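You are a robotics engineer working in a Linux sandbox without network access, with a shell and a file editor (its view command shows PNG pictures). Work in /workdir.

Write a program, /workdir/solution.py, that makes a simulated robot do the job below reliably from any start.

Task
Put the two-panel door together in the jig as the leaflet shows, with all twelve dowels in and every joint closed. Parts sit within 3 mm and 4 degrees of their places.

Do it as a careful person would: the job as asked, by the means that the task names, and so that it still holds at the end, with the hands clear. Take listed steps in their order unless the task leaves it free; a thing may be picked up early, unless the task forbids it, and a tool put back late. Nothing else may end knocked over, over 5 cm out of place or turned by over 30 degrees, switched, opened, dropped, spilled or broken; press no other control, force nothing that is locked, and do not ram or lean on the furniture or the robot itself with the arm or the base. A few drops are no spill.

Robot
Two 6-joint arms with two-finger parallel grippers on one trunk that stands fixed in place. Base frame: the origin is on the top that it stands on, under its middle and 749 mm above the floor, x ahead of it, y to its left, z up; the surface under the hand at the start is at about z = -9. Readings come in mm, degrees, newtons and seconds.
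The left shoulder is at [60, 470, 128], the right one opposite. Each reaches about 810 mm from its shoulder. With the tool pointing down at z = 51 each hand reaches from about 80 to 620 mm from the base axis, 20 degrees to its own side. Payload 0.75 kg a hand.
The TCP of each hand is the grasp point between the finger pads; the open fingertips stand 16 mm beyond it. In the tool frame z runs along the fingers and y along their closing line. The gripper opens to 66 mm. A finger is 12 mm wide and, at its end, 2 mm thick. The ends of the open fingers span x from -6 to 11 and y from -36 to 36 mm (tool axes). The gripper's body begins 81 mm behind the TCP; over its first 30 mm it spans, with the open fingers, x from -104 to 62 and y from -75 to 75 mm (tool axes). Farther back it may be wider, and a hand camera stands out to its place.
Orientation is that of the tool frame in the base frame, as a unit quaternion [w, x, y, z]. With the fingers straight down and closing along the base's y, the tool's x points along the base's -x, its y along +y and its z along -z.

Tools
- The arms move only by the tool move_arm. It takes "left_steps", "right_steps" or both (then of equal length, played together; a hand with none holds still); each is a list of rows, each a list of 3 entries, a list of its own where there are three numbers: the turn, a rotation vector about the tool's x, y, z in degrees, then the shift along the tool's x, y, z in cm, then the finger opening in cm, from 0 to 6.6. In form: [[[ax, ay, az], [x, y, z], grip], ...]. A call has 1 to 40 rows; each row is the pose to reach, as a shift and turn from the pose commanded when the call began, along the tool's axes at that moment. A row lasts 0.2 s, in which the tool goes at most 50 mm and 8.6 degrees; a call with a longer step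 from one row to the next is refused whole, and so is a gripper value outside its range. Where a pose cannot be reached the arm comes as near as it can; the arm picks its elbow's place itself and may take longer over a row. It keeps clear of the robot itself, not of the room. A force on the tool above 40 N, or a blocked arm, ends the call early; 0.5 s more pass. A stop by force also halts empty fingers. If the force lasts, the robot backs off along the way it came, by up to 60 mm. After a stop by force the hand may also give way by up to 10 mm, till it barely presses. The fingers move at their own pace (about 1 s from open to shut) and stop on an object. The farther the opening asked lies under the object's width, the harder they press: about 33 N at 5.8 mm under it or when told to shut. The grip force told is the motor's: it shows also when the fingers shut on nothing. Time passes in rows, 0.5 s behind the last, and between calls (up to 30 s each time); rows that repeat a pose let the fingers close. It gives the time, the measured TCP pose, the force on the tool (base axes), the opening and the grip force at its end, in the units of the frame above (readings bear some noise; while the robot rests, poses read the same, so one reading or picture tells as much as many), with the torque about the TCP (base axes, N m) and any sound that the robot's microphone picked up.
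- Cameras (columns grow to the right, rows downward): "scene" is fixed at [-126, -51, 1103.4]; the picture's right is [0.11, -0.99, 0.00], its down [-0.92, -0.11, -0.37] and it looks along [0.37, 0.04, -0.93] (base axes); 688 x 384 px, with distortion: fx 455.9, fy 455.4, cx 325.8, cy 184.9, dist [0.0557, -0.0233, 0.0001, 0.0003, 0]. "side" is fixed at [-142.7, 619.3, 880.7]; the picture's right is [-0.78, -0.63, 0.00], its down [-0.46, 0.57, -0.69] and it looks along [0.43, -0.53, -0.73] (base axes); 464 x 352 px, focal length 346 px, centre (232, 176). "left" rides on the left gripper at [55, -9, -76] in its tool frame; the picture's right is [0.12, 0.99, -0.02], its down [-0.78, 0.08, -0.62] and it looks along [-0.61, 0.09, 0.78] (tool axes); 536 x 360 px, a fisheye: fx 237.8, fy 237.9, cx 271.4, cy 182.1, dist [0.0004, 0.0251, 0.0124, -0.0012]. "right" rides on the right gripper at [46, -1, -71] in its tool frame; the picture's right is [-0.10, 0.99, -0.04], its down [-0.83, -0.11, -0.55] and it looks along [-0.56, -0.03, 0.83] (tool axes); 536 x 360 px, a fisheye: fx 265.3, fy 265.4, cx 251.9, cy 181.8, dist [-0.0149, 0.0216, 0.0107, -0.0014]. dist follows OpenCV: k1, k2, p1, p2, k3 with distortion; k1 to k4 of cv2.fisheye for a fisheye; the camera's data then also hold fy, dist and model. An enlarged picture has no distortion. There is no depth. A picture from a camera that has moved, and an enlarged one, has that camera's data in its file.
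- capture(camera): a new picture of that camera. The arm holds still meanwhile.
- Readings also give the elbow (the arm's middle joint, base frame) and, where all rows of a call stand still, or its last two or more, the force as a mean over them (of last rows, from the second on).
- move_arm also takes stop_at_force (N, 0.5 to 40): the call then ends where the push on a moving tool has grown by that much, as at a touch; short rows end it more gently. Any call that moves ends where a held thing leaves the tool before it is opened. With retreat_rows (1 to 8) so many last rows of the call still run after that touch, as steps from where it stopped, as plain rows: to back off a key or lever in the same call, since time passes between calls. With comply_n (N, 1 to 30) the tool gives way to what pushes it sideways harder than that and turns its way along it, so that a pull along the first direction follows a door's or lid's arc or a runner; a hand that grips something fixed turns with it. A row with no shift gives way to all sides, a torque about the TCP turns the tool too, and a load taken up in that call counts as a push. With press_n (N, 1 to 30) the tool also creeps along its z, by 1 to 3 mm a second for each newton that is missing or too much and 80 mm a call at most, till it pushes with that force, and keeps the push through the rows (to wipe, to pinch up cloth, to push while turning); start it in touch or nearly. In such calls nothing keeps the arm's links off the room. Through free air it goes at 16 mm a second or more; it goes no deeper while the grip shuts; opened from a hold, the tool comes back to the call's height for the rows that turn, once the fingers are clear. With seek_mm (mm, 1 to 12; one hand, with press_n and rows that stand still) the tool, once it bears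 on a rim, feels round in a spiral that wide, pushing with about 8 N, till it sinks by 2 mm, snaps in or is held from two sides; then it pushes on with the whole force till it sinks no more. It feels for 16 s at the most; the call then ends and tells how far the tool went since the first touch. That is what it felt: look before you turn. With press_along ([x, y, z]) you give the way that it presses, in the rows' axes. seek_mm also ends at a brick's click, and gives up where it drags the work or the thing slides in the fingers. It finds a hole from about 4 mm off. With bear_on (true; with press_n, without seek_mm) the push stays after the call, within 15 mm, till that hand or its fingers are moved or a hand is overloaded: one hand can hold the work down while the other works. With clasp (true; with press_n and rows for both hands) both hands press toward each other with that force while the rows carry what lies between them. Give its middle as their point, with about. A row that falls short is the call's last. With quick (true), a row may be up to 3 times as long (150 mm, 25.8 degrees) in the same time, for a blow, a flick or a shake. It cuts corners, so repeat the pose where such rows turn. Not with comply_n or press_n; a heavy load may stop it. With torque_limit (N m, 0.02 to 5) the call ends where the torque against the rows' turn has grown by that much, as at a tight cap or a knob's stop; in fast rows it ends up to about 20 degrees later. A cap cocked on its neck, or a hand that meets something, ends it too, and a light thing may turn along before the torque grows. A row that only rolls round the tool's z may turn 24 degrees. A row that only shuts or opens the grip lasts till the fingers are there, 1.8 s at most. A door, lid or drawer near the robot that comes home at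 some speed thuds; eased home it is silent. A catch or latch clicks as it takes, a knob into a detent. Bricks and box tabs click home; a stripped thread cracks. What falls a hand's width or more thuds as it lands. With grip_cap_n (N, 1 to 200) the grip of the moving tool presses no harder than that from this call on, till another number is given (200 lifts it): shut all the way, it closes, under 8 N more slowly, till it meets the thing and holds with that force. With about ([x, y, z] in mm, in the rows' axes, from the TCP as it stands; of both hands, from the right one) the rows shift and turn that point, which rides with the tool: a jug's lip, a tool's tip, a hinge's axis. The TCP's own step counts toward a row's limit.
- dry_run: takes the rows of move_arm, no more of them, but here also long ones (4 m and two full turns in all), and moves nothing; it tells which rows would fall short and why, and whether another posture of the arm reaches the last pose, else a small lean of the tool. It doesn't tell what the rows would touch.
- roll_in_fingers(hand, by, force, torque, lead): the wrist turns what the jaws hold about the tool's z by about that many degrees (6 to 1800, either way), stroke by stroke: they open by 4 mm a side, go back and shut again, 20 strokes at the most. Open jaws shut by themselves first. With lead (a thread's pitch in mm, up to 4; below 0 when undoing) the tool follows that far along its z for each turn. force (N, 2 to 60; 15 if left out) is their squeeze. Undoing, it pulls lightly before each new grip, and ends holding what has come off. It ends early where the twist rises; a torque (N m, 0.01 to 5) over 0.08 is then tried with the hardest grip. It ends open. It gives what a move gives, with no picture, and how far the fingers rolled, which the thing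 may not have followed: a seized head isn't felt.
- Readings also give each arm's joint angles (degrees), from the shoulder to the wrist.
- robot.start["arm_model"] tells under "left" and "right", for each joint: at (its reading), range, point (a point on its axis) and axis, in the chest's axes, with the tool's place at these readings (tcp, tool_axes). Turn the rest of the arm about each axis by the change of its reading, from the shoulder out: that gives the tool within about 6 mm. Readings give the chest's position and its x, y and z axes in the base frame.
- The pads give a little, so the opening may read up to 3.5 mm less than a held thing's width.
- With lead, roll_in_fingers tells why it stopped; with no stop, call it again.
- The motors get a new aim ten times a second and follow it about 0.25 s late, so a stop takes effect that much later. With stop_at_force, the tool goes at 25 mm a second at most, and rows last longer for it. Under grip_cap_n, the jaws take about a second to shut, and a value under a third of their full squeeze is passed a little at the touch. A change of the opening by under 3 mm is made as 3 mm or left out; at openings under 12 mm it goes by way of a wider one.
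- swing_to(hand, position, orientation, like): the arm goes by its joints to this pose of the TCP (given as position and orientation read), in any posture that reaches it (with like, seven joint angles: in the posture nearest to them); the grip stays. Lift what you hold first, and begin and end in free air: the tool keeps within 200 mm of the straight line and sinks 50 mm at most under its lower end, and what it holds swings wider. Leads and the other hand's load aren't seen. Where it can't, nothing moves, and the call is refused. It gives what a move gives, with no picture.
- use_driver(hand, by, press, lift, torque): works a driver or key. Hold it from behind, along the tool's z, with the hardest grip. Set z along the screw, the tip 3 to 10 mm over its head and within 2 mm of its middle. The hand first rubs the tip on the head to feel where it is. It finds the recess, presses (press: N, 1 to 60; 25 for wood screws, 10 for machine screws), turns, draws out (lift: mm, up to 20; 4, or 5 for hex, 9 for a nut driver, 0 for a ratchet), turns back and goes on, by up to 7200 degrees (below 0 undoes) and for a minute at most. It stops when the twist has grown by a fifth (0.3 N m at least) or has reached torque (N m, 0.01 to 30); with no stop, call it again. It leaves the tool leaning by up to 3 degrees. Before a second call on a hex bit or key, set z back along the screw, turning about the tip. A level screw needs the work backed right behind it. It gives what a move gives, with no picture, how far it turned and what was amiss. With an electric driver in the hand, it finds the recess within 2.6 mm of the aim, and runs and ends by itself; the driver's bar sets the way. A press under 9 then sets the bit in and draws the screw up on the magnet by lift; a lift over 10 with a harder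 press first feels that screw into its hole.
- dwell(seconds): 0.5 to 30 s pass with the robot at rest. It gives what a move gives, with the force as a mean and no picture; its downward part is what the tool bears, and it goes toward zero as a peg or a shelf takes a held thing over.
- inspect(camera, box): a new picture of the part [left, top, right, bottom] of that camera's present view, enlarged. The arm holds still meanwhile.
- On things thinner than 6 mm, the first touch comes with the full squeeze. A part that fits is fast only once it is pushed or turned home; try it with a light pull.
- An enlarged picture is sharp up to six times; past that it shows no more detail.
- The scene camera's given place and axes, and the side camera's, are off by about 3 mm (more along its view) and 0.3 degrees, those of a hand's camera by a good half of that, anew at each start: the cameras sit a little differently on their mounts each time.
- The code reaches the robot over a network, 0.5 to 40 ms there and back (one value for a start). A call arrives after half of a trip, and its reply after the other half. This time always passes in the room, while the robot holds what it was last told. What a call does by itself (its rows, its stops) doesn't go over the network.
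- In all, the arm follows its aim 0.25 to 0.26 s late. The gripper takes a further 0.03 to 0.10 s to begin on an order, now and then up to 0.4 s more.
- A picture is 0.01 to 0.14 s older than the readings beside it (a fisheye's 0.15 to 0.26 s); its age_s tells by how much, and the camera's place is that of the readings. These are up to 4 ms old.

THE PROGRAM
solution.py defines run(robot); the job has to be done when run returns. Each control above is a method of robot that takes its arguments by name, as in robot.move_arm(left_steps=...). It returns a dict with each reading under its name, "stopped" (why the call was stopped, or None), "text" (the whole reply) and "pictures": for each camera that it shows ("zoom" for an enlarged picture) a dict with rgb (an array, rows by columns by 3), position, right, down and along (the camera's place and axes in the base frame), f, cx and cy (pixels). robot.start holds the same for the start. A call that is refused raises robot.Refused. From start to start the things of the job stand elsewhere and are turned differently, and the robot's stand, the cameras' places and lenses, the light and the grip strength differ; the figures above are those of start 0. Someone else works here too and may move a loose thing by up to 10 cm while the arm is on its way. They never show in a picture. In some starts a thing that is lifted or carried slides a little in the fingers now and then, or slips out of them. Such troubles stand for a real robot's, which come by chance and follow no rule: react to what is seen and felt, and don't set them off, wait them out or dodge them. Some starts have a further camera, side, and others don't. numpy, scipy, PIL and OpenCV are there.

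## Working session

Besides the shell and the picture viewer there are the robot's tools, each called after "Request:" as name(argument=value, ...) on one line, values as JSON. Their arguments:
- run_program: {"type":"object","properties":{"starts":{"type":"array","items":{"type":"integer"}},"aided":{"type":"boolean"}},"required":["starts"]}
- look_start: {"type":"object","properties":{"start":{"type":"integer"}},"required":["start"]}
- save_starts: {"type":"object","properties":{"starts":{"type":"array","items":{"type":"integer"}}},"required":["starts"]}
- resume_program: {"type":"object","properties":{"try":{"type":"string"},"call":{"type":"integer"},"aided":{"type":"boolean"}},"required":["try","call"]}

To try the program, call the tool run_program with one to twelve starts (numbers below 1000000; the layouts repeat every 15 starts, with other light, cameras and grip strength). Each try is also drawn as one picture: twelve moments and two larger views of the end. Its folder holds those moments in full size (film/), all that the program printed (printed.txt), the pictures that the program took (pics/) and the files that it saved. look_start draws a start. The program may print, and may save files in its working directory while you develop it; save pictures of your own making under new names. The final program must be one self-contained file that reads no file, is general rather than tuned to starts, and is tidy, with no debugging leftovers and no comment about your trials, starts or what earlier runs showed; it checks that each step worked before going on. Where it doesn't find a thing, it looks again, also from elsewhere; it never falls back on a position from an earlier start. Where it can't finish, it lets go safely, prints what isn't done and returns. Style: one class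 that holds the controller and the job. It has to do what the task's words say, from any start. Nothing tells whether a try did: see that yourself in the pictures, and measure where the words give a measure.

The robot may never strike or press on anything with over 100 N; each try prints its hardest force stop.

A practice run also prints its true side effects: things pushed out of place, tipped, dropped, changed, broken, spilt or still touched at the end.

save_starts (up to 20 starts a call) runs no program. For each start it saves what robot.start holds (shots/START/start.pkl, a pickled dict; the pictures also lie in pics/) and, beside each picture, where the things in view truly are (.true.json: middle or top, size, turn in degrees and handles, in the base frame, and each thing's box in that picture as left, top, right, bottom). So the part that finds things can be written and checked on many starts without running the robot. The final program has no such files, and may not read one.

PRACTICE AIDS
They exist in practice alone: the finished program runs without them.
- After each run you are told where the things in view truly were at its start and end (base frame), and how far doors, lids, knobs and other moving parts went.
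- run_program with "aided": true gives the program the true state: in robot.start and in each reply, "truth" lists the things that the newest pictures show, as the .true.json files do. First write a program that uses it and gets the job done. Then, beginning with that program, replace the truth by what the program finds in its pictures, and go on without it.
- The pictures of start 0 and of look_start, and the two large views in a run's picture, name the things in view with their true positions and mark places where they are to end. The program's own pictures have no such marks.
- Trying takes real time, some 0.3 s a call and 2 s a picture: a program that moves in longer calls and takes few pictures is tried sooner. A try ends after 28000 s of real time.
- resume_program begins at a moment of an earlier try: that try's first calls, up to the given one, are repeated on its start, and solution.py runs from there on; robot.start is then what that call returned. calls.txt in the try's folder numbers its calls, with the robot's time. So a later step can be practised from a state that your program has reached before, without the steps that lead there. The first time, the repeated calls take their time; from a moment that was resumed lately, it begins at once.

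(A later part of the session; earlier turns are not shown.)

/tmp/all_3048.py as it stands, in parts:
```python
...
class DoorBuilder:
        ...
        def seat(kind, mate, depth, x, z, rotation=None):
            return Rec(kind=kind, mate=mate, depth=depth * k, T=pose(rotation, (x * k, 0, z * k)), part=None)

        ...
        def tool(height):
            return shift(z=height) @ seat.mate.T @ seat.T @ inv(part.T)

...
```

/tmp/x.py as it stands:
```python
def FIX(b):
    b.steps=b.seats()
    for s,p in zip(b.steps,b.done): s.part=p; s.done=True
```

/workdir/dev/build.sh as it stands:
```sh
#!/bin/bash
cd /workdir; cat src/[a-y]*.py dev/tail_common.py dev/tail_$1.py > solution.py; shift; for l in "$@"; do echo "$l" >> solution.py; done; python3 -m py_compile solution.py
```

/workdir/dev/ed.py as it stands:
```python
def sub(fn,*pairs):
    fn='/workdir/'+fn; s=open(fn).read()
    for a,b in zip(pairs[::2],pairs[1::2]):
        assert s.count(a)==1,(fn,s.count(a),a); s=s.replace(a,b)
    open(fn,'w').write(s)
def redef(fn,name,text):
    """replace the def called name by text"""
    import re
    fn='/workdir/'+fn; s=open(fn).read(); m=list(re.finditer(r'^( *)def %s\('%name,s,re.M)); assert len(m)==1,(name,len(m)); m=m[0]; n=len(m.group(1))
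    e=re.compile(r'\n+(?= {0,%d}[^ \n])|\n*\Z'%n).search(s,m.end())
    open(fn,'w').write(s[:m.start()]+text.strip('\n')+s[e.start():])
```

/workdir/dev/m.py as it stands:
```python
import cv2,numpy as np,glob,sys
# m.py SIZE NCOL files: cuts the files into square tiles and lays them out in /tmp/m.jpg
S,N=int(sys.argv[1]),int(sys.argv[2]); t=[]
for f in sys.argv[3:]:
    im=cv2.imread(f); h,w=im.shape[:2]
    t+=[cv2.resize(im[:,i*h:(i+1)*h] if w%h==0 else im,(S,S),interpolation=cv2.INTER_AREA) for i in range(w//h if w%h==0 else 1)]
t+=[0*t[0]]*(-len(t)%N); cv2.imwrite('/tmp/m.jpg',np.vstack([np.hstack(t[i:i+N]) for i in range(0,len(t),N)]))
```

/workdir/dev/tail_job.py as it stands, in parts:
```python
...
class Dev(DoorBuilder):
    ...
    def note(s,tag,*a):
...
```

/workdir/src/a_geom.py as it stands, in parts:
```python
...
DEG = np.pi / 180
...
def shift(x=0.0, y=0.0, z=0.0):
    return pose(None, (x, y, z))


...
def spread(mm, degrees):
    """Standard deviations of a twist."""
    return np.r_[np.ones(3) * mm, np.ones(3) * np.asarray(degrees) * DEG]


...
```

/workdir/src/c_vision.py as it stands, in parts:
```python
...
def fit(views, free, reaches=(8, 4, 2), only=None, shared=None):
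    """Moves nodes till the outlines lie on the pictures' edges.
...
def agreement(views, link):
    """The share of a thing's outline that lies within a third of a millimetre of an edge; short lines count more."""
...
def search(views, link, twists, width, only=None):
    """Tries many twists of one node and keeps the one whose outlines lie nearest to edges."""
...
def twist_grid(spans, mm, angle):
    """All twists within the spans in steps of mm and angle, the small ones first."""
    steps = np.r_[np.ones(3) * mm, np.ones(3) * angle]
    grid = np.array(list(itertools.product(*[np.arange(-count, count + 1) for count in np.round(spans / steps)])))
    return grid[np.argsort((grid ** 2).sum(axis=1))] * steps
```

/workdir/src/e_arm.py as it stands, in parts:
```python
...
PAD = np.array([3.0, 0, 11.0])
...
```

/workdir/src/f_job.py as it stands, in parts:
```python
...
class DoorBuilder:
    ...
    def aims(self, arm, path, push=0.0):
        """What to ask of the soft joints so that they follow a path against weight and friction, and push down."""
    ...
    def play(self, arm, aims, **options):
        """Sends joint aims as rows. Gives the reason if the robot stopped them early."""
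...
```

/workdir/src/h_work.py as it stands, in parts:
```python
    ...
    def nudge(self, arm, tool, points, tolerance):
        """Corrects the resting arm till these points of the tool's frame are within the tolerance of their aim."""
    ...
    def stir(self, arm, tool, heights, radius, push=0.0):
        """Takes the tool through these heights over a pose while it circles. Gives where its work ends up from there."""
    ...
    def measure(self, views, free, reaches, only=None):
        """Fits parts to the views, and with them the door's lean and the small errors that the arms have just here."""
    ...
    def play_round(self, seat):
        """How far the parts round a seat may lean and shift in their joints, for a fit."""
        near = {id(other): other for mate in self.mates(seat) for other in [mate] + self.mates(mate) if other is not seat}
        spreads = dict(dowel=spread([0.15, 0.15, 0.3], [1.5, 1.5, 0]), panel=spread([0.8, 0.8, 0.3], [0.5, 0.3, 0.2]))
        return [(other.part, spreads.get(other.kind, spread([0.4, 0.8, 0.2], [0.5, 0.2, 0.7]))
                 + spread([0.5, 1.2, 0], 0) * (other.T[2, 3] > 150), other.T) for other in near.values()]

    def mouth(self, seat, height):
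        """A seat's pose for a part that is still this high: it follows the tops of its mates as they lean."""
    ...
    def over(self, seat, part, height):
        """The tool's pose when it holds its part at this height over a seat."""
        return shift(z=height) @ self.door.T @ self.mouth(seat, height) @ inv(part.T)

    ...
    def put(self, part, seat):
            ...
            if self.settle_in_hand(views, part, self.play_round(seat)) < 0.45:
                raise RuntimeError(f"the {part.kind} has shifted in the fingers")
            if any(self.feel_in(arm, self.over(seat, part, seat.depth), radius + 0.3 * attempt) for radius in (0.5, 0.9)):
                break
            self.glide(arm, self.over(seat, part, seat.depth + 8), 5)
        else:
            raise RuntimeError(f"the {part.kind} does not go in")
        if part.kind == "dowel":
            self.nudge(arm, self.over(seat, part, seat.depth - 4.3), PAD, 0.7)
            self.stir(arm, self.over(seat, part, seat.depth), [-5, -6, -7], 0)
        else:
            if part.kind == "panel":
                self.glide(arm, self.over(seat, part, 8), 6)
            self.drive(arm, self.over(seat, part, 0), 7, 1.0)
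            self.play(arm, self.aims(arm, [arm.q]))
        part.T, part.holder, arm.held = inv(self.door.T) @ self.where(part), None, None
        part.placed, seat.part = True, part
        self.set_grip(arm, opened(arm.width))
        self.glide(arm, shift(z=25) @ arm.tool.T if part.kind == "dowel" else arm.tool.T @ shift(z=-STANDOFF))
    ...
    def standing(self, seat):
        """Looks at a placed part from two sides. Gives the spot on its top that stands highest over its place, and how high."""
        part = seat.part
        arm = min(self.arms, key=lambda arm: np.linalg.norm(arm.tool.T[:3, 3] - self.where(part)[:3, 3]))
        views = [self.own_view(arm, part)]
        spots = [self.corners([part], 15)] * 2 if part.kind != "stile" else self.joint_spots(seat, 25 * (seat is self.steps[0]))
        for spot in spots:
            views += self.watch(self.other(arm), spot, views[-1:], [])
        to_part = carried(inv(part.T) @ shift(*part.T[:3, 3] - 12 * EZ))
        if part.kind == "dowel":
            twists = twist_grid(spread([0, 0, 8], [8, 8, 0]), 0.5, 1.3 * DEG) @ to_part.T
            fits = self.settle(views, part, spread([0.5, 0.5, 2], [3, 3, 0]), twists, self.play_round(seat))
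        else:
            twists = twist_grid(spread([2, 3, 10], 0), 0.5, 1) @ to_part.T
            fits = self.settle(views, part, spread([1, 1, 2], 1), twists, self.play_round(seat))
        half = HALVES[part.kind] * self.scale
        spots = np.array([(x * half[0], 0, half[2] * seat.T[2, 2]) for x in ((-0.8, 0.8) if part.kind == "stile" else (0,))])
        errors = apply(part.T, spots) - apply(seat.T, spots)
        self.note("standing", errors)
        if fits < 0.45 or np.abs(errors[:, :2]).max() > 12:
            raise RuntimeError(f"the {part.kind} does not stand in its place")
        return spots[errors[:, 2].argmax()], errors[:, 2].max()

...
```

View /tmp/m.jpg

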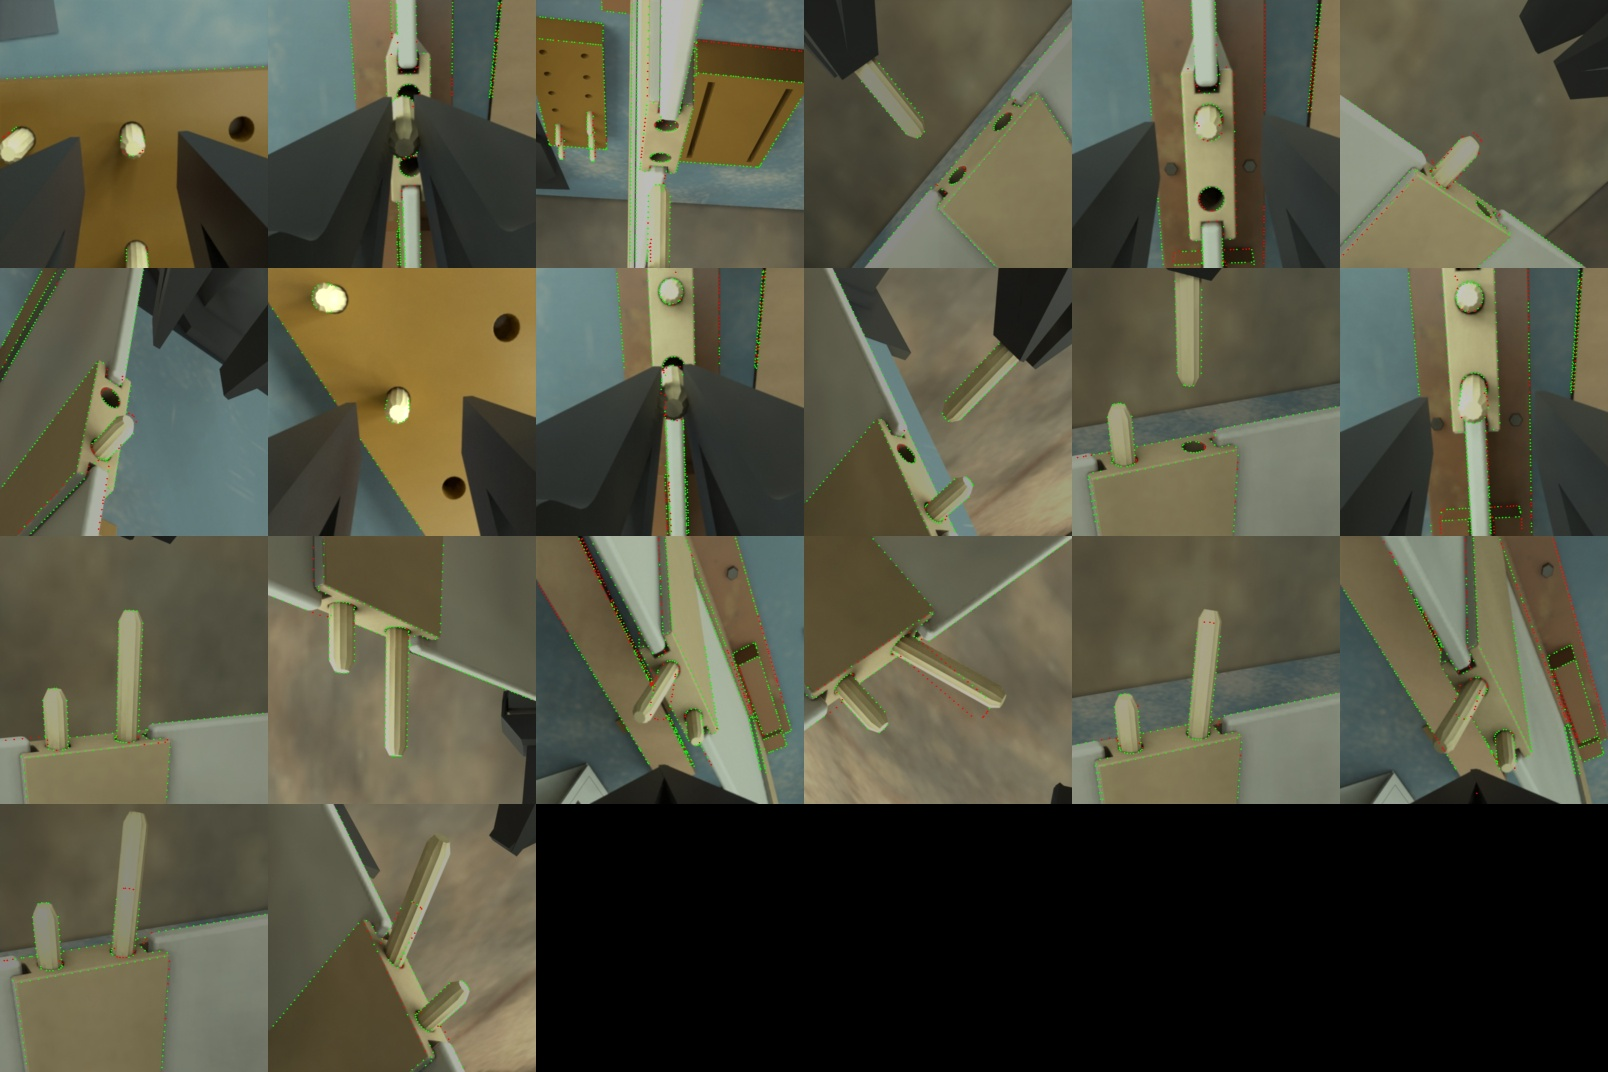

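```bash
cd /workdir && grep -n "" runs/027_start1/calls.txt | sed -n 630,660p | cut -c1-150; ls runs/027_start1/pics | grep png | tr '\n' ' '
```

```text
630:630 1157.2 s move_arm
631:631 1157.2 s inspect
632:632 1166.4 s move_arm
633:633 1174.3 s move_arm
634:634 1174.3 s inspect
635:635 1177.3 s move_arm
636:636 1178.0 s move_arm
637:637 1178.7 s move_arm
638:638 1181.9 s move_arm
639:639 1183.8 s move_arm
640:640 1185.8 s move_arm
641:641 1186.5 s move_arm
642:642 1187.6 s move_arm
643:643 1188.8 s move_arm
644:644 1190.7 s move_arm
645:645 1190.7 s inspect
646:646 1192.8 s move_arm
647:647 1192.8 s inspect
648:648 1202.2 s move_arm
649:649 1208.9 s move_arm
650:650 1209.0 s inspect
651:651 1210.8 s move_arm
652:652 1217.2 s move_arm
653:653 1217.2 s inspect
654:654 1219.7 s move_arm
655:655 1220.5 s move_arm
656:656 1221.3 s move_arm
657:657 1222.4 s move_arm
658:658 1223.3 s move_arm
659:659 1224.2 s move_arm
660:660 1225.1 s move_arm
648_zoom.png 652_zoom.png 661_zoom.png 663_zoom.png 665_zoom.png 673_zoom.png 675_zoom.png 678_zoom.png 681_zoom.png 690_zoom.png 692_zoom.png 696_zoom.png 707_zoom.png 709_zoom.png 712_zoom.png 715_zoom.png 730_zoom.png 732_zoom.png 735_zoom.png 737_zoom.png 745_zoom.png 747_zoom.png 752_zoom.png 
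```

View /workdir/runs/027_start1/0650_standing.jpg

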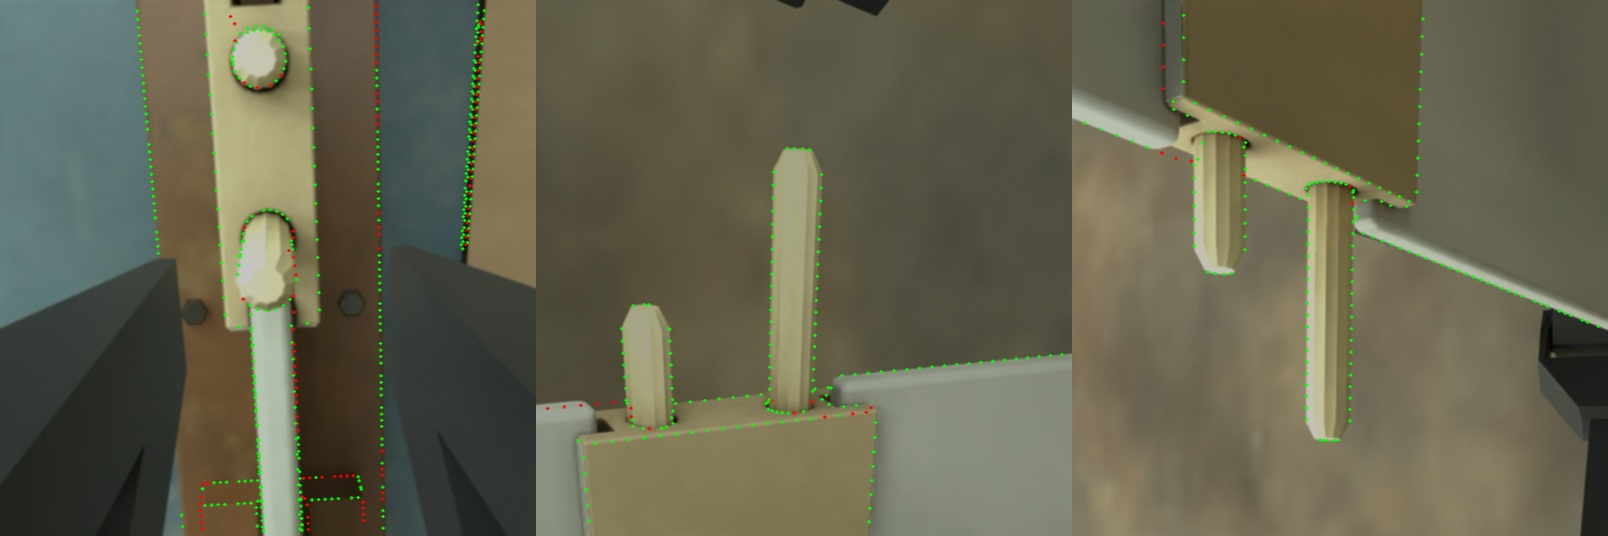

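```bash
cd /workdir && python3 - <<'E'
import sys; sys.path.insert(0,'dev')
from ed import *
sub('src/h_work.py','''            self.nudge(arm, self.over(seat, part, seat.depth - 4.3), PAD, 0.7)
            self.stir(arm, self.over(seat, part, seat.depth), [-5, -6, -7], 0)
''','''            steer = np.zeros(3)
            for push in (0, 1, 3, 5, 7, 9):
                offset = self.stir(arm, shift(*steer) @ self.over(seat, part, seat.depth), np.full(7, -7.0), 0.7, push) + steer
                steer = np.clip(steer - 0.4 * offset * [1, 1, 0], -2.5, 2.5)
                if offset[2] < -5:
                    break
''')
E
cat >> /tmp/x.py <<'E'
def ph(s,seat): s.standing(seat); seat.done=True
Dev.press_home=ph
E
dev/build.sh job "RESUME=('025_start1',588)" UNTIL=18 "$(cat /tmp/x.py)"
```

```text
(no output)
```

Request:
resume_program(try="025_start1", call=588, aided=true)

```text
start 1: the program ran to its end; ended at 1644 s after 232 calls; force stops 0; side effects: the hand isn't clear of pd dowel11; picture: runs/028_start1/film.png
truly, at the start (base frame, mm): door stile middle [377.0, 22.0, 8.0], turned -98.0 degrees; door stile middle [199.0, 49.0, 8.0], turned -95.0 degrees; single-grooved rail middle [321.0, 267.0, 13.0], turned -103.0 degrees; twin-grooved rail middle [316.0, 354.0, 13.0], turned -92.0 degrees; single-grooved rail middle [334.0, 436.0, 13.0], turned -111.0 degrees; door panel middle [331.0, -344.0, 93.0], turned -95.0 degrees; door panel middle [396.0, -349.0, 93.0], turned -95.0 degrees; fluted dowel middle [201.0, -262.0, 21.0], turned -95.0 degrees; fluted dowel middle [199.0, -290.0, 21.0], turned -95.0 degrees; fluted dowel middle [197.0, -318.0, 21.0], turned -95.0 degrees; fluted dowel middle [194.0, -346.0, 21.0],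 turned -95.0 degrees; fluted dowel middle [192.0, -374.0, 21.0], turned -95.0 degrees; fluted dowel middle [190.0, -402.0, 21.0], turned -95.0 degrees; fluted dowel middle [233.0, -265.0, 21.0], turned -95.0 degrees; fluted dowel middle [231.0, -293.0, 21.0], turned -95.0 degrees; fluted dowel middle [228.0, -321.0, 21.0], turned -95.0 degrees
truly, at the end (base frame, mm): door stile middle [377.0, 22.0, 8.0], turned -98.0 degrees; door stile middle [295.0, 6.0, 27.0], turned 85.0 degrees; single-grooved rail middle [309.0, 172.0, 131.0], turned -95.0 degrees; twin-grooved rail middle [295.0, 6.0, 131.0], turned -95.0 degrees; single-grooved rail middle [281.0, -162.0, 131.0], turned 85.0 degrees; door panel middle [288.0, -77.0, 130.0], turned -95.0 degrees; door panel middle [302.0, 88.0, 130.0], turned -95.0 degrees; fluted dowel middle [282.0, -152.0, 212.0], turned 172.0 degrees; fluted dowel middle [280.0, -171.0, 227.0], turned 174.0 degrees
done 18 real 580 cpu 29
```

```bash
cd /workdir && cat runs/028_start1/log.txt; python3 dev/m.py 268 6 runs/028_start1/0*_{put,standing}.jpg
```

```text
== 12 dowel t=0 
#592 pick 0.76 [0.79 0.75] d [0 -0.9 -0.6 -3.3 -0.5 -0.] ck600 
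#607 put 0.92 [0.66 0.89] d [0.4 -0.4 2.9 -0.4 -2.8 0.1] 0/2[0.5 0.8 -6.3] 0/-3[-0.5 0.8 -9.7] ck613 
#619 standing 0.75 [0.38 0.77] d [-0.7 -0.1 -12 -0.4 -0.4 -0.] stands [[0 -0.4 -3.]] ck619 
== 13 dowel t=1128 
#622 pick 0.92 [0.92 0.88] d [-0.4 0 0 0.1 0.1 0.1] ck628 
#636 put 0.93 [0.96 0.92] d [-0.3 -0.4 -0.6 -0.3 0.9 0.1] 0/3[-0.1 0.4 -2.3] 1/-0[-0.8 -0.1 -2.4] 3/6[0.2 0.1 -3.3] 0/0[-0.2 1.3 -3.1] 1/1[-0.8 1 -3.5] 3/4[-0.7 0.3 -3.7] 5/2[-1.2 0.4 -4.9] 7/5[-0.9 -0.2 -6.4] ck649 
#655 standing 0.98 [0.98 0.94] d [0.7 0.1 0 0.6 0.2 0.] stands [[0.2 -0.6 12.5]] ck655 
== 14 dowel t=1220 
#657 pick 0.91 [0.7 0.87] d [-0.3 -0.9 0 0.2 -0.6 0.1] ck664 
#670 hand_over 0.96 [0.96 0.92] d [0.1 0 -0.2 -0.1 0.5 -0.1] ck678 
#687 put 0.95 [0.94 0.91] d [-0.5 -0.4 -0.1 0.1 0.6 -0.1] 0/6[0.3 -1.2 0.1] 0/2[0.3 -1.3 -3.1] 0/0[-0.3 -1 -7.1] ck699 
#707 standing 0.60 [0.53 0.6] d [1.1 0 -5.4 0 0.4 -0.] stands [[0.2 -0.1 6.3]] ck707 
== 15 dowel t=1364 
#710 pick 0.92 [0.92 0.88] d [-0.5 0 0 0.1 0.3 0.1] ck718 
#723 hand_over 0.90 [0.77 0.75] d [0.3 -0.1 -1.2 0.2 0 0.] ck730 
#740 put 0.97 [0.95 0.91] d [0 0.2 2 0.1 0.8 -0.1] 0/6[0.4 0 -2.] 1/4[-1.1 0.2 -2.5] 3/5[-1 0.1 -3.3] 0/3[-1.4 0.4 -3.4] 1/2[-1 0.1 -3.5] 3/7[-1.4 0.3 -3.8] 5/7[-1.1 0.7 -4.8] 7/9[-0.1 0.3 -5.5] ck752 
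#759 standing 0.87 [0.56 0.85] d [-0.2 1.4 -1.1 -0.6 -0.7 0.] stands [[-0.3 0.4 12.3]] ck759 
== 16 dowel t=1507 
#762 pick 0.92 [0.92 0.88] d [0 -0.6 -0.2 -0.6 -0.1 0.1] ck769 
#777 put 0.98 [0.97 0.89] d [-0.8 -0.2 -0.8 -0.6 0.7 0.1] 0/1[-0.3 0.9 -4.9] 0/-1[0.3 0.1 -8.7] ck783 
#787 standing 0.61 [0.48 0.54] d [0.1 0.2 -6.5 -5.7 3.2 -0.] stands [[1.4 2.4 3.4]] ck787 
== 17 dowel t=1571 
#789 pick 0.93 [0.93 0.89] d [0 0.2 0.3 0.3 0 0.1] ck795 
#802 put 0.98 [0.97 0.94] d [-1.1 -0.4 -0.6 -1.6 2.3 0.] 0/4[1.1 0.7 -1.3] 1/5[0 0.5 -1.3] 3/4[0.6 0.2 -3.6] 0/4[1.3 0.9 -3.5] 1/5[0.5 0.4 -3.9] 3/6[0 0.3 -3.9] 5/7[0.4 0.6 -5.2] ck815 
#820 standing 0.97 [0.97 0.93] d [0 -0.4 0.3 0.8 -0.1 -0.] stands [[-0.2 -0.5 14.]] ck820 
```

View /tmp/m.jpg

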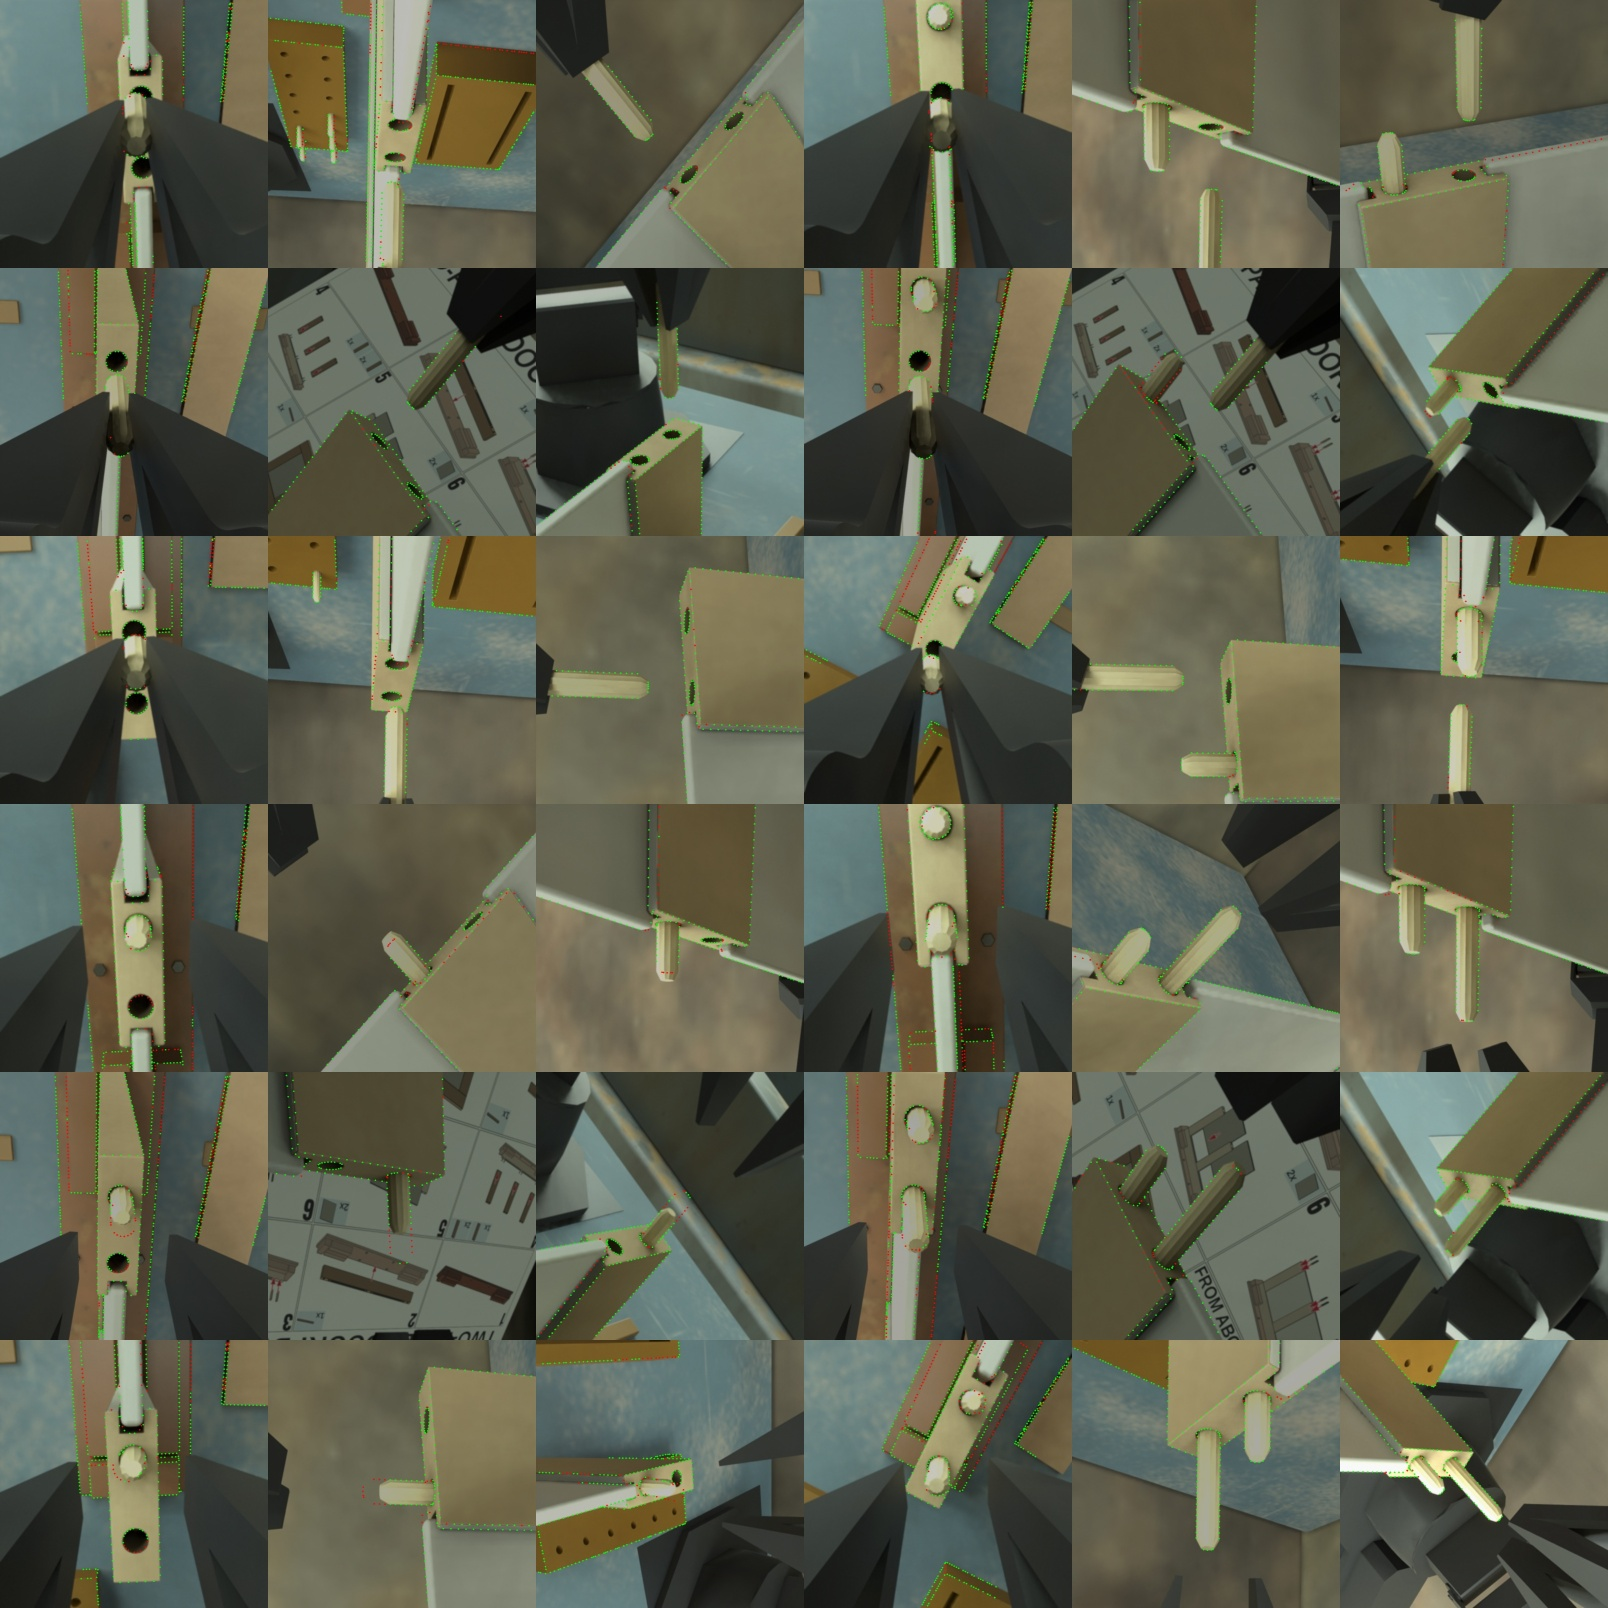

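```bash
cd /workdir && for r in 014 015 016 017 018 019 020; do echo "--- $r"; f=runs/${r}_start1/log.txt; [ -f $f ] || f=runs/${r}_start1/printed.txt; wc -c $f; done; cut -c1-420 runs/018_start1/log.txt 2>/dev/null | head -40
```

```text
--- 014
3264 runs/014_start1/printed.txt
--- 015
1202 runs/015_start1/printed.txt
--- 016
1132 runs/016_start1/printed.txt
--- 017
3825 runs/017_start1/printed.txt
--- 018
681 runs/018_start1/printed.txt
--- 019
538 runs/019_start1/printed.txt
--- 020
1251 runs/020_start1/printed.txt
```

```bash
cd /workdir && cut -c1-400 runs/017_start1/printed.txt | grep -v "^ *$" | head -50; tail -c 1500 runs/014_start1/printed.txt
```

```text
== 1 dowel t=0
#106 pick dowel sup 1.00/20 d [-0.4 0. 0.4 0.1 0.5 -0. ] cams [1.2] 
#111 closed gap 4.1 of 5.6 25.8
2/-3:10.8 2/-3:5.0 2/-3:-0.8 ck115 #119 put dowel sup 0.79/33 d [ 0.4 -0.2 0.1 -0.4 -1.2 -0. ] cams [1. 0.9] 
#127 hover [-0.09 -0.07 -1.24 -0.11 0.09 0.18]
2/3:2.7 2/4:2.7 2/5:5.6 7/13:3.2 7/10:3.2 12/16:1.9 17/16:-4.1 #136 down [ 0.12 -0.03 4.27 0.01 0.04 0.17]
#141 placed dowel sup 0.79/41 d [0.2 0. 0.9 0.3 1.3 0. ] cams [0.7 0.3] [ 0.1 -0.1 5.1 0.3 1.3 0.2]
ck141 2/12:11.9 7/15:11.0 12/16:4.4 12/16:3.5 17/22:2.2 22/28:2.2 27/29:2.2 ck161 == 2 dowel t=293
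#164 pick dowel sup 0.94/17 d [-0.3 0.2 0.2 0.1 0.1 -0. ] cams [1.1] 
#167 closed gap 4.1 of 5.6 25.9
2/-3:11.0 2/-2:6.0 2/-3:0.9 2/-3:-1.8 ck172 #176 put dowel sup 0.84/32 d [-0. -0.1 0.9 0.6 -1.3 -0. ] cams [1.1 0.8] 
#179 hover [-0.37 0.06 0.48 -0.01 -0. 0.03]
2/1:3.0 2/8:3.1 2/9:6.1 7/13:5.5 12/14:1.7 12/11:1.6 17/14:-6.4 #188 down [ 0.05 -0.23 1.96 -0.03 -0.04 -0.04]
#193 placed dowel sup 0.85/44 d [-0.1 0.3 1. -0.6 1.1 -0. ] cams [0.4 0.5] [-0.4 0.2 2.9 -0.6 1.1 -0.1]
ck193 2/7:4.3 2/11:4.3 7/15:4.2 12/15:2.3 12/17:2.3 17/19:2.3 22/23:2.2 27/26:2.3 ck208 == 3 dowel t=348
#211 pick dowel sup 0.93/28 d [-0.6 -1.3 -0.9 -0.6 0. 0. ] cams [0.6] 
#216 closed gap 4.1 of 5.6 25.7
2/-3:9.2 2/-4:2.9 2/-4:-1.6 ck220 #225 put dowel sup 0.93/63 d [-0.9 0.3 0. -0.1 0.4 0. ] cams [0.8 0.7] 
#229 hover [ 0.49 -0.08 0.85 -0.07 -0.07 -0.11]
2/3:4.1 2/5:3.2 2/7:5.0 7/9:4.3 12/15:0.8 12/13:0.8 17/17:-0.0 #238 down [-1.3 -1.87 7.97 -0.94 0.1 -0.14]
#243 placed dowel sup 0.69/49 d [ 0.3 0.3 -0.8 -0.1 -0.3 -0. ] cams [0.9 0.4] [-2.1 1.4 7.1 -0.1 0.7 -0.1]
ck243 2/11:11.5 7/15:11.3 12/22:11.2 17/24:10.5 22/28:10.2 27/25:2.4 27/36:2.4 ck255 == 4 dowel t=426
#258 pick dowel sup 0.86/6 d [-0.5 0.1 0. 0.1 0. -0.1] cams [1.2] 
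#264 closed gap 4.1 of 5.6 25.6
2/-4:10.4 2/-3:4.2 2/-3:-1.7 ck268 #275 put dowel sup 0.95/40 d [-0.5 -0.2 0.8 -0.2 -1.2 0. ] cams [1. 0.6] 
#281 hover [ 0.1 0.1 -0.29 0.04 0.05 0.02]
2/3:3.5 2/3:3.5 2/4:6.2 7/10:2.1 7/7:-1.0 #288 down [ 0.22 0.46 7.34 0.19 -0.03 -0.05]
#293 placed dowel sup 0.95/39 d [-0.4 0. -0.2 0.4 1.8 0.5] cams [0.5 0.3] [ 0.1 -0.2 7.1 0.4 1.6 0.5]
ck293 2/8:9.3 2/9:9.3 7/13:7.9 12/13:3.6 12/18:2.1 17/24:2.0 22/28:2.0 27/37:1.9 ck307 == 5 dowel t=508
#310 pick dowel sup 1.00/13 d [-1.7 -0. 0. 0.2 0.4 -0. ] cams [1.6] 
#314 closed gap 4.1 of 5.6 25.6
2/-4:10.3 2/-3:4.0 2/-4:-1.7 ck318 #323 put dowel sup 0.97/34 d [ 0.1 0. 1.3 -0.4 -0.6 -0. ] cams [0.6 0.7] 
#326 hover [-0.16 0.23 -0.15 -0.1 0.06 0.01]
2/2:3.0 2/6:2.2 2/9:3.8 7/14:1.0 7/10:1.0 12/14:-1.0 #334 down [ 0.33 0.04 7.43 -0.07 0.03 0.12]
#339 placed dowel sup 0.94/44 d [0.1 0.1 0. 0.5 0.8 0. ] cams [0.5 0.2] [ 0.1 -0.2 7.4 0.5 0.8 0.1]
ck339 2/5:9.4 2/11:9.3 7/14:8.6 12/15:4.1 12/20:2.2 12/20:2.2 17/26:2.3 22/27:2.3 27/31:2.3 ck352 == 6 dowel t=568
#355 pick dowel sup 1.00/13 d [-0.4 0. -0.1 0. -0.2 0. ] cams [1.] 
#360 closed gap 4.1 of 5.6 26.3
2/-4:9.9 2/-3:3.6 2/-4:-2.0 ck364 #369 put dowel sup 0.89/39 d [ 0.1 0.2 -1. -0.1 -0.6 0. ] cams [1. 1.5] 
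#373 hover [-0.12 0.13 0.25 -0. -0.01 0.19]
2/3:3.6 2/8:1.2 2/9:1.2 2/10:4.2 7/13:2.9 12/14:-0.4 #381 down [ 0.07 1.28 7.51 0.37 -0.07 -0.01]
#386 placed dowel sup 0.87/45 d [-0.4 -0.1 1.7 0.6 1.8 0.1] cams [0.7 0.7] [ 1. -0.1 9.1 0.5 1.4 0.1]
ck386 2/14:11.9 7/17:11.9 12/21:11.8 17/25:11.7 22/20:3.9 22/30:2.0 22/31:2.0 27/35:1.9 ck400 == 7 twin t=644
#403 pick twin sup 1.00/105 d [-0.2 0.4 -0.5 0.2 -0. -0.1] cams [0.5] 
#406 closed gap 38.8 of 39.4 26.4
ck407 #415 put twin sup 0.89/275 d [ 0.1 -0.1 1.2 -0.3 -0. -0.9] cams [1.1 0.9 0.8] 
#420 hover [-0.23 0.19 -1.05 0. 0. 0.1 ]
2/0:0.8 2/3:-0.7 2/2:-2.3 #425 down [ 0.21 -0.25 6.15 -0.02 0.26 -0.06]
#430 placed twin sup 0.98/325 d [-0.1 0. -5.8 0.1 0.2 0.5] cams [0.5 0.5] [-0.3 -0.2 0.3 0.3 0.2 0.4]
ck430 ck430 
  F12 left 4.9 [ 2. 3. 16.] [0.9 0.4 0.2 0. 0. ]
  F12 left 2.4 [ 1. 2. 16.] [0.7 0.5 0.1 0.1 0. ]
  F12 left 2.2 [ 1. 2. 11.] [ 0.5 0.5 0.5 -0.3 0.2]
  F17 left -2.4 [ 2. 2. 17.] [ 0.3 -0.1 -0.1 -0. 0.2]
#137 down [ 0.25 -0.14 -5.38 -0.11 -0.02 0.16]
#142 placed dowel sup 0.79/23 d [ 0.1 0.3 2.9 0.3 -0.1 -0. ] cams [0.9 0.7] [-0.1 0. -2.5 0.3 -0. 0.1]
#142 ck
== 2 dowel t=275
#144 pick dowel sup 0.82/14 d [-0.1 0.1 0.1 0.1 -0.2 0. ] cams [1.] 
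#148 closed gap 4.1 of 5.6 25.3
  F2 left 10.2 [ 0. 2. -3.] [ 0.1 0.7 0.2 -0.2 -0. ]
  F2 left 5.7 [-0. -0. -3.] [-0.1 0.2 0.2 -0.3 0.4]
  F2 left 1.5 [ 1. 0. -3.] [ 0.3 -0.3 0.1 0. 0. ]
  F2 left -1.6 [ 1. 0. -2.] [ 1.2 0.2 0.2 -0.1 -0.1]
#153 ck
#157 put dowel sup 0.88/38 d [ 0.3 -0.3 -0.6 0.3 -0.2 -0. ] cams [1.3 1.1] 
#164 hover [ 0.06 -0.1 -1.17 -0.06 0.06 -0.15]
  F2 left 18.8 [1. 2. 2.] [ 1.2 0.1 0.2 -0.4 -0.1]
  F2 left 18.6 [-1. -3. 5.] [ 1. -0. 0.2 -0.3 -0.1]
  F7 left 14.1 [-1. -5. 7.] [ 0.4 0.4 -0. -0.2 -0.1]
  F7 left 13.0 [ 1. 1. 13.] [ 0.6 0.4 0.1 -0.1 -0.1]
  F12 left 9.8 [ 2. 4. 15.] [ 1. 1.1 0.3 -0.2 -0.1]
  F12 left 7.7 [ 2. 3. 15.] [ 1.1 0.9 0.4 -0.2 -0.1]
  F12 left 4.5 [-0. -1. 14.] [ 0.8 0.9 0.2 -0. -0.2]
  F12 left 1.0 [ 4. 4. 16.] [ 1.1 0.6 0.3 -0.2 -0.1]
  F12 left 1.0 [ 2. 0. 14.] [ 1.1 0.6 0.3 -0.2 -0.1]
  F17 left -1.2 [ 1. 1. 16.] [ 0.7 0.3 -0. -0. -0.2]
#176 down [ 0.51 0.34 -4.22 -0.07 0.03 -0.16]
#181 placed dowel sup 0.73/22 d [-0. 0.5 1. 0.3 1.1 0. ] cams [1. 0.8] [ 0.3 0.1 -3.2 0.4 1.2 -0.2]
#181 ck
```

```bash
cd /workdir
python3 - <<'E'
import sys; sys.path.insert(0,'dev')
from ed import *
F='src/h_work.py'
redef(F,'drive','''
    def drive(self, arm, tool, most, enough=0.5, radius=0.0, way=-1):
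        """Moves the tool down (or up) to a pose with as much force as it takes. Gives the way that is left."""
        left, force, steer = (tool[2, 3] - arm.tool.T[2, 3]) * way, 2.0, np.zeros(3)
        while left > enough and force <= most:
            heights = way * (min(left + 1, 4) * np.r_[0.5, np.ones(6 if radius else 1)] - left)
            offset = self.stir(arm, shift(*steer) @ tool, heights, radius, -way * force) + steer
            before, left = left, -way * offset[2]
            if arm.overloaded or np.hypot(*offset[:2]) > 3.5:
                break
            force += (3 + force / 8) * (before - left < 1.5)
            steer = np.clip(steer - 0.5 * offset * [1, 1, 0], -4, 4)
        return left
''')
redef(F,'settle','''
    def settle(self, views, part, doubt, twists, others=(), guesses=()):
        """Fits a part from where it is thought to be and from the best of many twists. Gives how well it then agrees."""
        self.measure(views, list(others), (14, 8, 4, 2), [other for other in self.parts if other is not part])
        start, trials = part.T, []
        for guess, candidates in [(start, twists[:1]), (start, twists)] + [(guess, twists) for guess in guesses]:
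            part.T = guess
            search(views, part, candidates, 4, [part])
            fit(views, [(part, doubt)], (12, 6, 3), [part])
            trials.append((agreement(views, part) - 0.04 * (len(candidates) > 1), part.T))
        part.T = max(trials, key=lambda trial: trial[0])[1]
        self.measure(views, [(part, doubt)] + list(others), (4, 2))
        self.note("settled", views, part, start, trials)
        return agreement(views, part)
''')
sub(F,'''            steer = np.zeros(3)
            for push in (0, 1, 3, 5, 7, 9):
                offset = self.stir(arm, shift(*steer) @ self.over(seat, part, seat.depth), np.full(7, -7.0), 0.7, push) + steer
                steer = np.clip(steer - 0.4 * offset * [1, 1, 0], -2.5, 2.5)
                if offset[2] < -5:
                    break
''','''            self.drive(arm, self.over(seat, part, 0), 13, 1.0, 0.6)
            self.play(arm, self.aims(arm, [arm.q]))
''',
'''            twists = twist_grid(spread([0, 0, 8], [8, 8, 0]), 0.5, 1.3 * DEG) @ to_part.T
            fits = self.settle(views, part, spread([0.5, 0.5, 2], [3, 3, 0]), twists, self.play_round(seat))
''','''            twists = twist_grid(spread([0, 0, 2], [12, 12, 0]), 0.5, 1.5 * DEG) @ to_part.T
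            guesses = [shift(z=height) @ self.mouth(seat, 0) for height in np.arange(0, seat.depth, 4)]
            fits = self.settle(views, part, spread([0.5, 0.5, 2], [3, 3, 0]), twists, self.play_round(seat), guesses)
''')
E
cat > /tmp/x.py <<'E'
def FIX(b):
    for s in b.steps[12:]: s.done=False
E
dev/build.sh job "RESUME=('028_start1',820)" "$(cat /tmp/x.py)"
```

```text
(no output)
```

Request:
resume_program(try="028_start1", call=820, aided=true)

```text
start 1: the program ran to its end; ended at 1827 s after 90 calls; force stops 0; side effects: none; picture: runs/029_start1/film.png
truly, at the start (base frame, mm): door stile middle [377.0, 22.0, 8.0], turned -98.0 degrees; door stile middle [199.0, 49.0, 8.0], turned -95.0 degrees; single-grooved rail middle [321.0, 267.0, 13.0], turned -103.0 degrees; twin-grooved rail middle [316.0, 354.0, 13.0], turned -92.0 degrees; single-grooved rail middle [334.0, 436.0, 13.0], turned -111.0 degrees; door panel middle [331.0, -344.0, 93.0], turned -95.0 degrees; door panel middle [396.0, -349.0, 93.0], turned -95.0 degrees; fluted dowel middle [201.0, -262.0, 21.0], turned -95.0 degrees; fluted dowel middle [199.0, -290.0, 21.0], turned -95.0 degrees; fluted dowel middle [197.0, -318.0, 21.0], turned -95.0 degrees; fluted dowel middle [194.0, -346.0, 21.0], turned -95.0 degrees; fluted dowel middle [192.0, -374.0, 21.0], turned -95.0 degrees; fluted dowel middle [190.0, -402.0, 21.0], turned -95.0 degrees; fluted dowel middle [233.0, -265.0, 21.0], turned -95.0 degrees; fluted dowel middle [231.0, -293.0, 21.0], turned -95.0 degrees; fluted dowel middle [228.0, -321.0, 21.0], turned -95.0 degrees
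truly, at the end (base frame, mm): door stile middle [377.0, 22.0, 8.0], turned -98.0 degrees; door stile middle [295.0, 6.0, 27.0], turned 85.0 degrees; single-grooved rail middle [309.0, 172.0, 131.0], turned -95.0 degrees; twin-grooved rail middle [295.0, 6.0, 131.0], turned -95.0 degrees; single-grooved rail middle [281.0, -162.0, 131.0], turned 85.0 degrees; door panel middle [288.0, -79.0, 130.0], turned -95.0 degrees; door panel middle [302.0, 89.0, 130.0], turned -95.0 degrees; fluted dowel middle [296.0, 15.0, 212.0], turned -179.0 degrees; fluted dowel middle [310.0, 182.0, 212.0], turned 9.0 degrees; fluted dowel middle [282.0, -152.0, 212.0], turned 172.0 degrees; fluted dowel middle [294.0, -3.0, 224.0], turned 114.0 degrees; fluted dowel middle [308.0, 163.0, 226.0], turned -35.0 degrees; fluted dowel middle [280.0, -171.0, 227.0], turned 174.0 degrees

                         ~~~~~~~~~^^^^^^
  File "solution.py", line 1709, in advance
    return self.press_home(seat)
           ~~~~~~~~~~~~~~~^^^^^^
  File "solution.py", line 1704, in press_home
    raise RuntimeError(f"the {seat.kind} does not go home")
RuntimeError: the dowel does not go home

done 13 real 232 cpu 13
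```

```bash
cd /workdir; cat runs/029_start1/log.txt
```

```text
== 12 dowel t=0 
#828 standing 0.98 [0.98 0.94 0.94 0.66 0.54 0.49 0.52] d [0.2 0.1 -0.3 0.7 -0.2 -0.] stands [[0.4 -0.3 -0.8]] ck828 
== 13 dowel t=1672 
#833 standing 0.98 [0.79 0.74 0.73 0.73 0.76 0.94 0.94] d [-0.1 -0.1 12.7 0 0.1 0.] stands [[0.2 -0.6 12.6]] 0/5[0.7 -1 0.] 2/5[-0.8 -0.7 13.5] 5/9[-0.2 0.4 13.3] 9/11[-1 1.6 12.9] 13/16[-1.2 3.3 12.6] 18/19[-2.7 4.8 12.3] 23/25[-4.2 6 12.1] 
#855 standing 0.98 [0.68 0.94 0.76 0.77 0.91 0.94 0.91] d [1 0.8 0.6 -4.8 5.6 -0.] stands [[2.6 2 11.7]] 0/5[0.1 -0.9 1.3] 2/2[-1.5 2.2 14.1] 5/7[-1.4 2.6 13.9] 9/11[-1 3.1 13.9] 13/15[-0.7 4.4 13.5] 18/18[-1.7 5.9 13.5] 23/23[-3.8 6.6 13.4] 
#872 standing 0.96 [0.64 0.91 0.72 0.77 0.87 0.91 0.9] d [1.2 1.3 -0.8 -4.6 5.2 -0.] stands [[2.6 2.2 11.4]] 0/5[-0.6 -0.3 1.2] 2/-2[-2.5 2.8 13.5] 
#886 standing 0.98 [0.7 0.93 0.75 0.76 0.88 0.94 0.69] d [1 0.8 -1 -4.7 5.1 -0.] stands [[2.6 2.1 11.3]] 0/5[0.7 0.1 1.7] 2/0[-1.7 2.9 13.5] 5/7[-0.8 2.9 13.7] 9/7[-1.5 4.3 13.4] 13/16[-1.6 5.3 13.2] 18/17[-2.8 7.3 13.] 
#904 standing 0.98 [0.7 0.94 0.69 0.79 0.89 0.94 0.72] d [0.9 1.2 -0.7 -4.7 5.1 -0.1] stands [[2.5 2.1 11.2]] 0/5[-0.2 0.3 1.6] 2/2[-0.8 3.7 12.7] Traceback (most recent call last):
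  File "solution.py", line 1776, in run
    while not seat.done: b.advance(seat); b.save()
                         ~~~~~~~~~^^^^^^
  File "solution.py", line 1709, in advance
    return self.press_home(seat)
           ~~~~~~~~~~~~~~~^^^^^^
  File "solution.py", line 1704, in press_home
    raise RuntimeError(f"the {seat.kind} does not go home")
RuntimeError: the dowel does not go home
```

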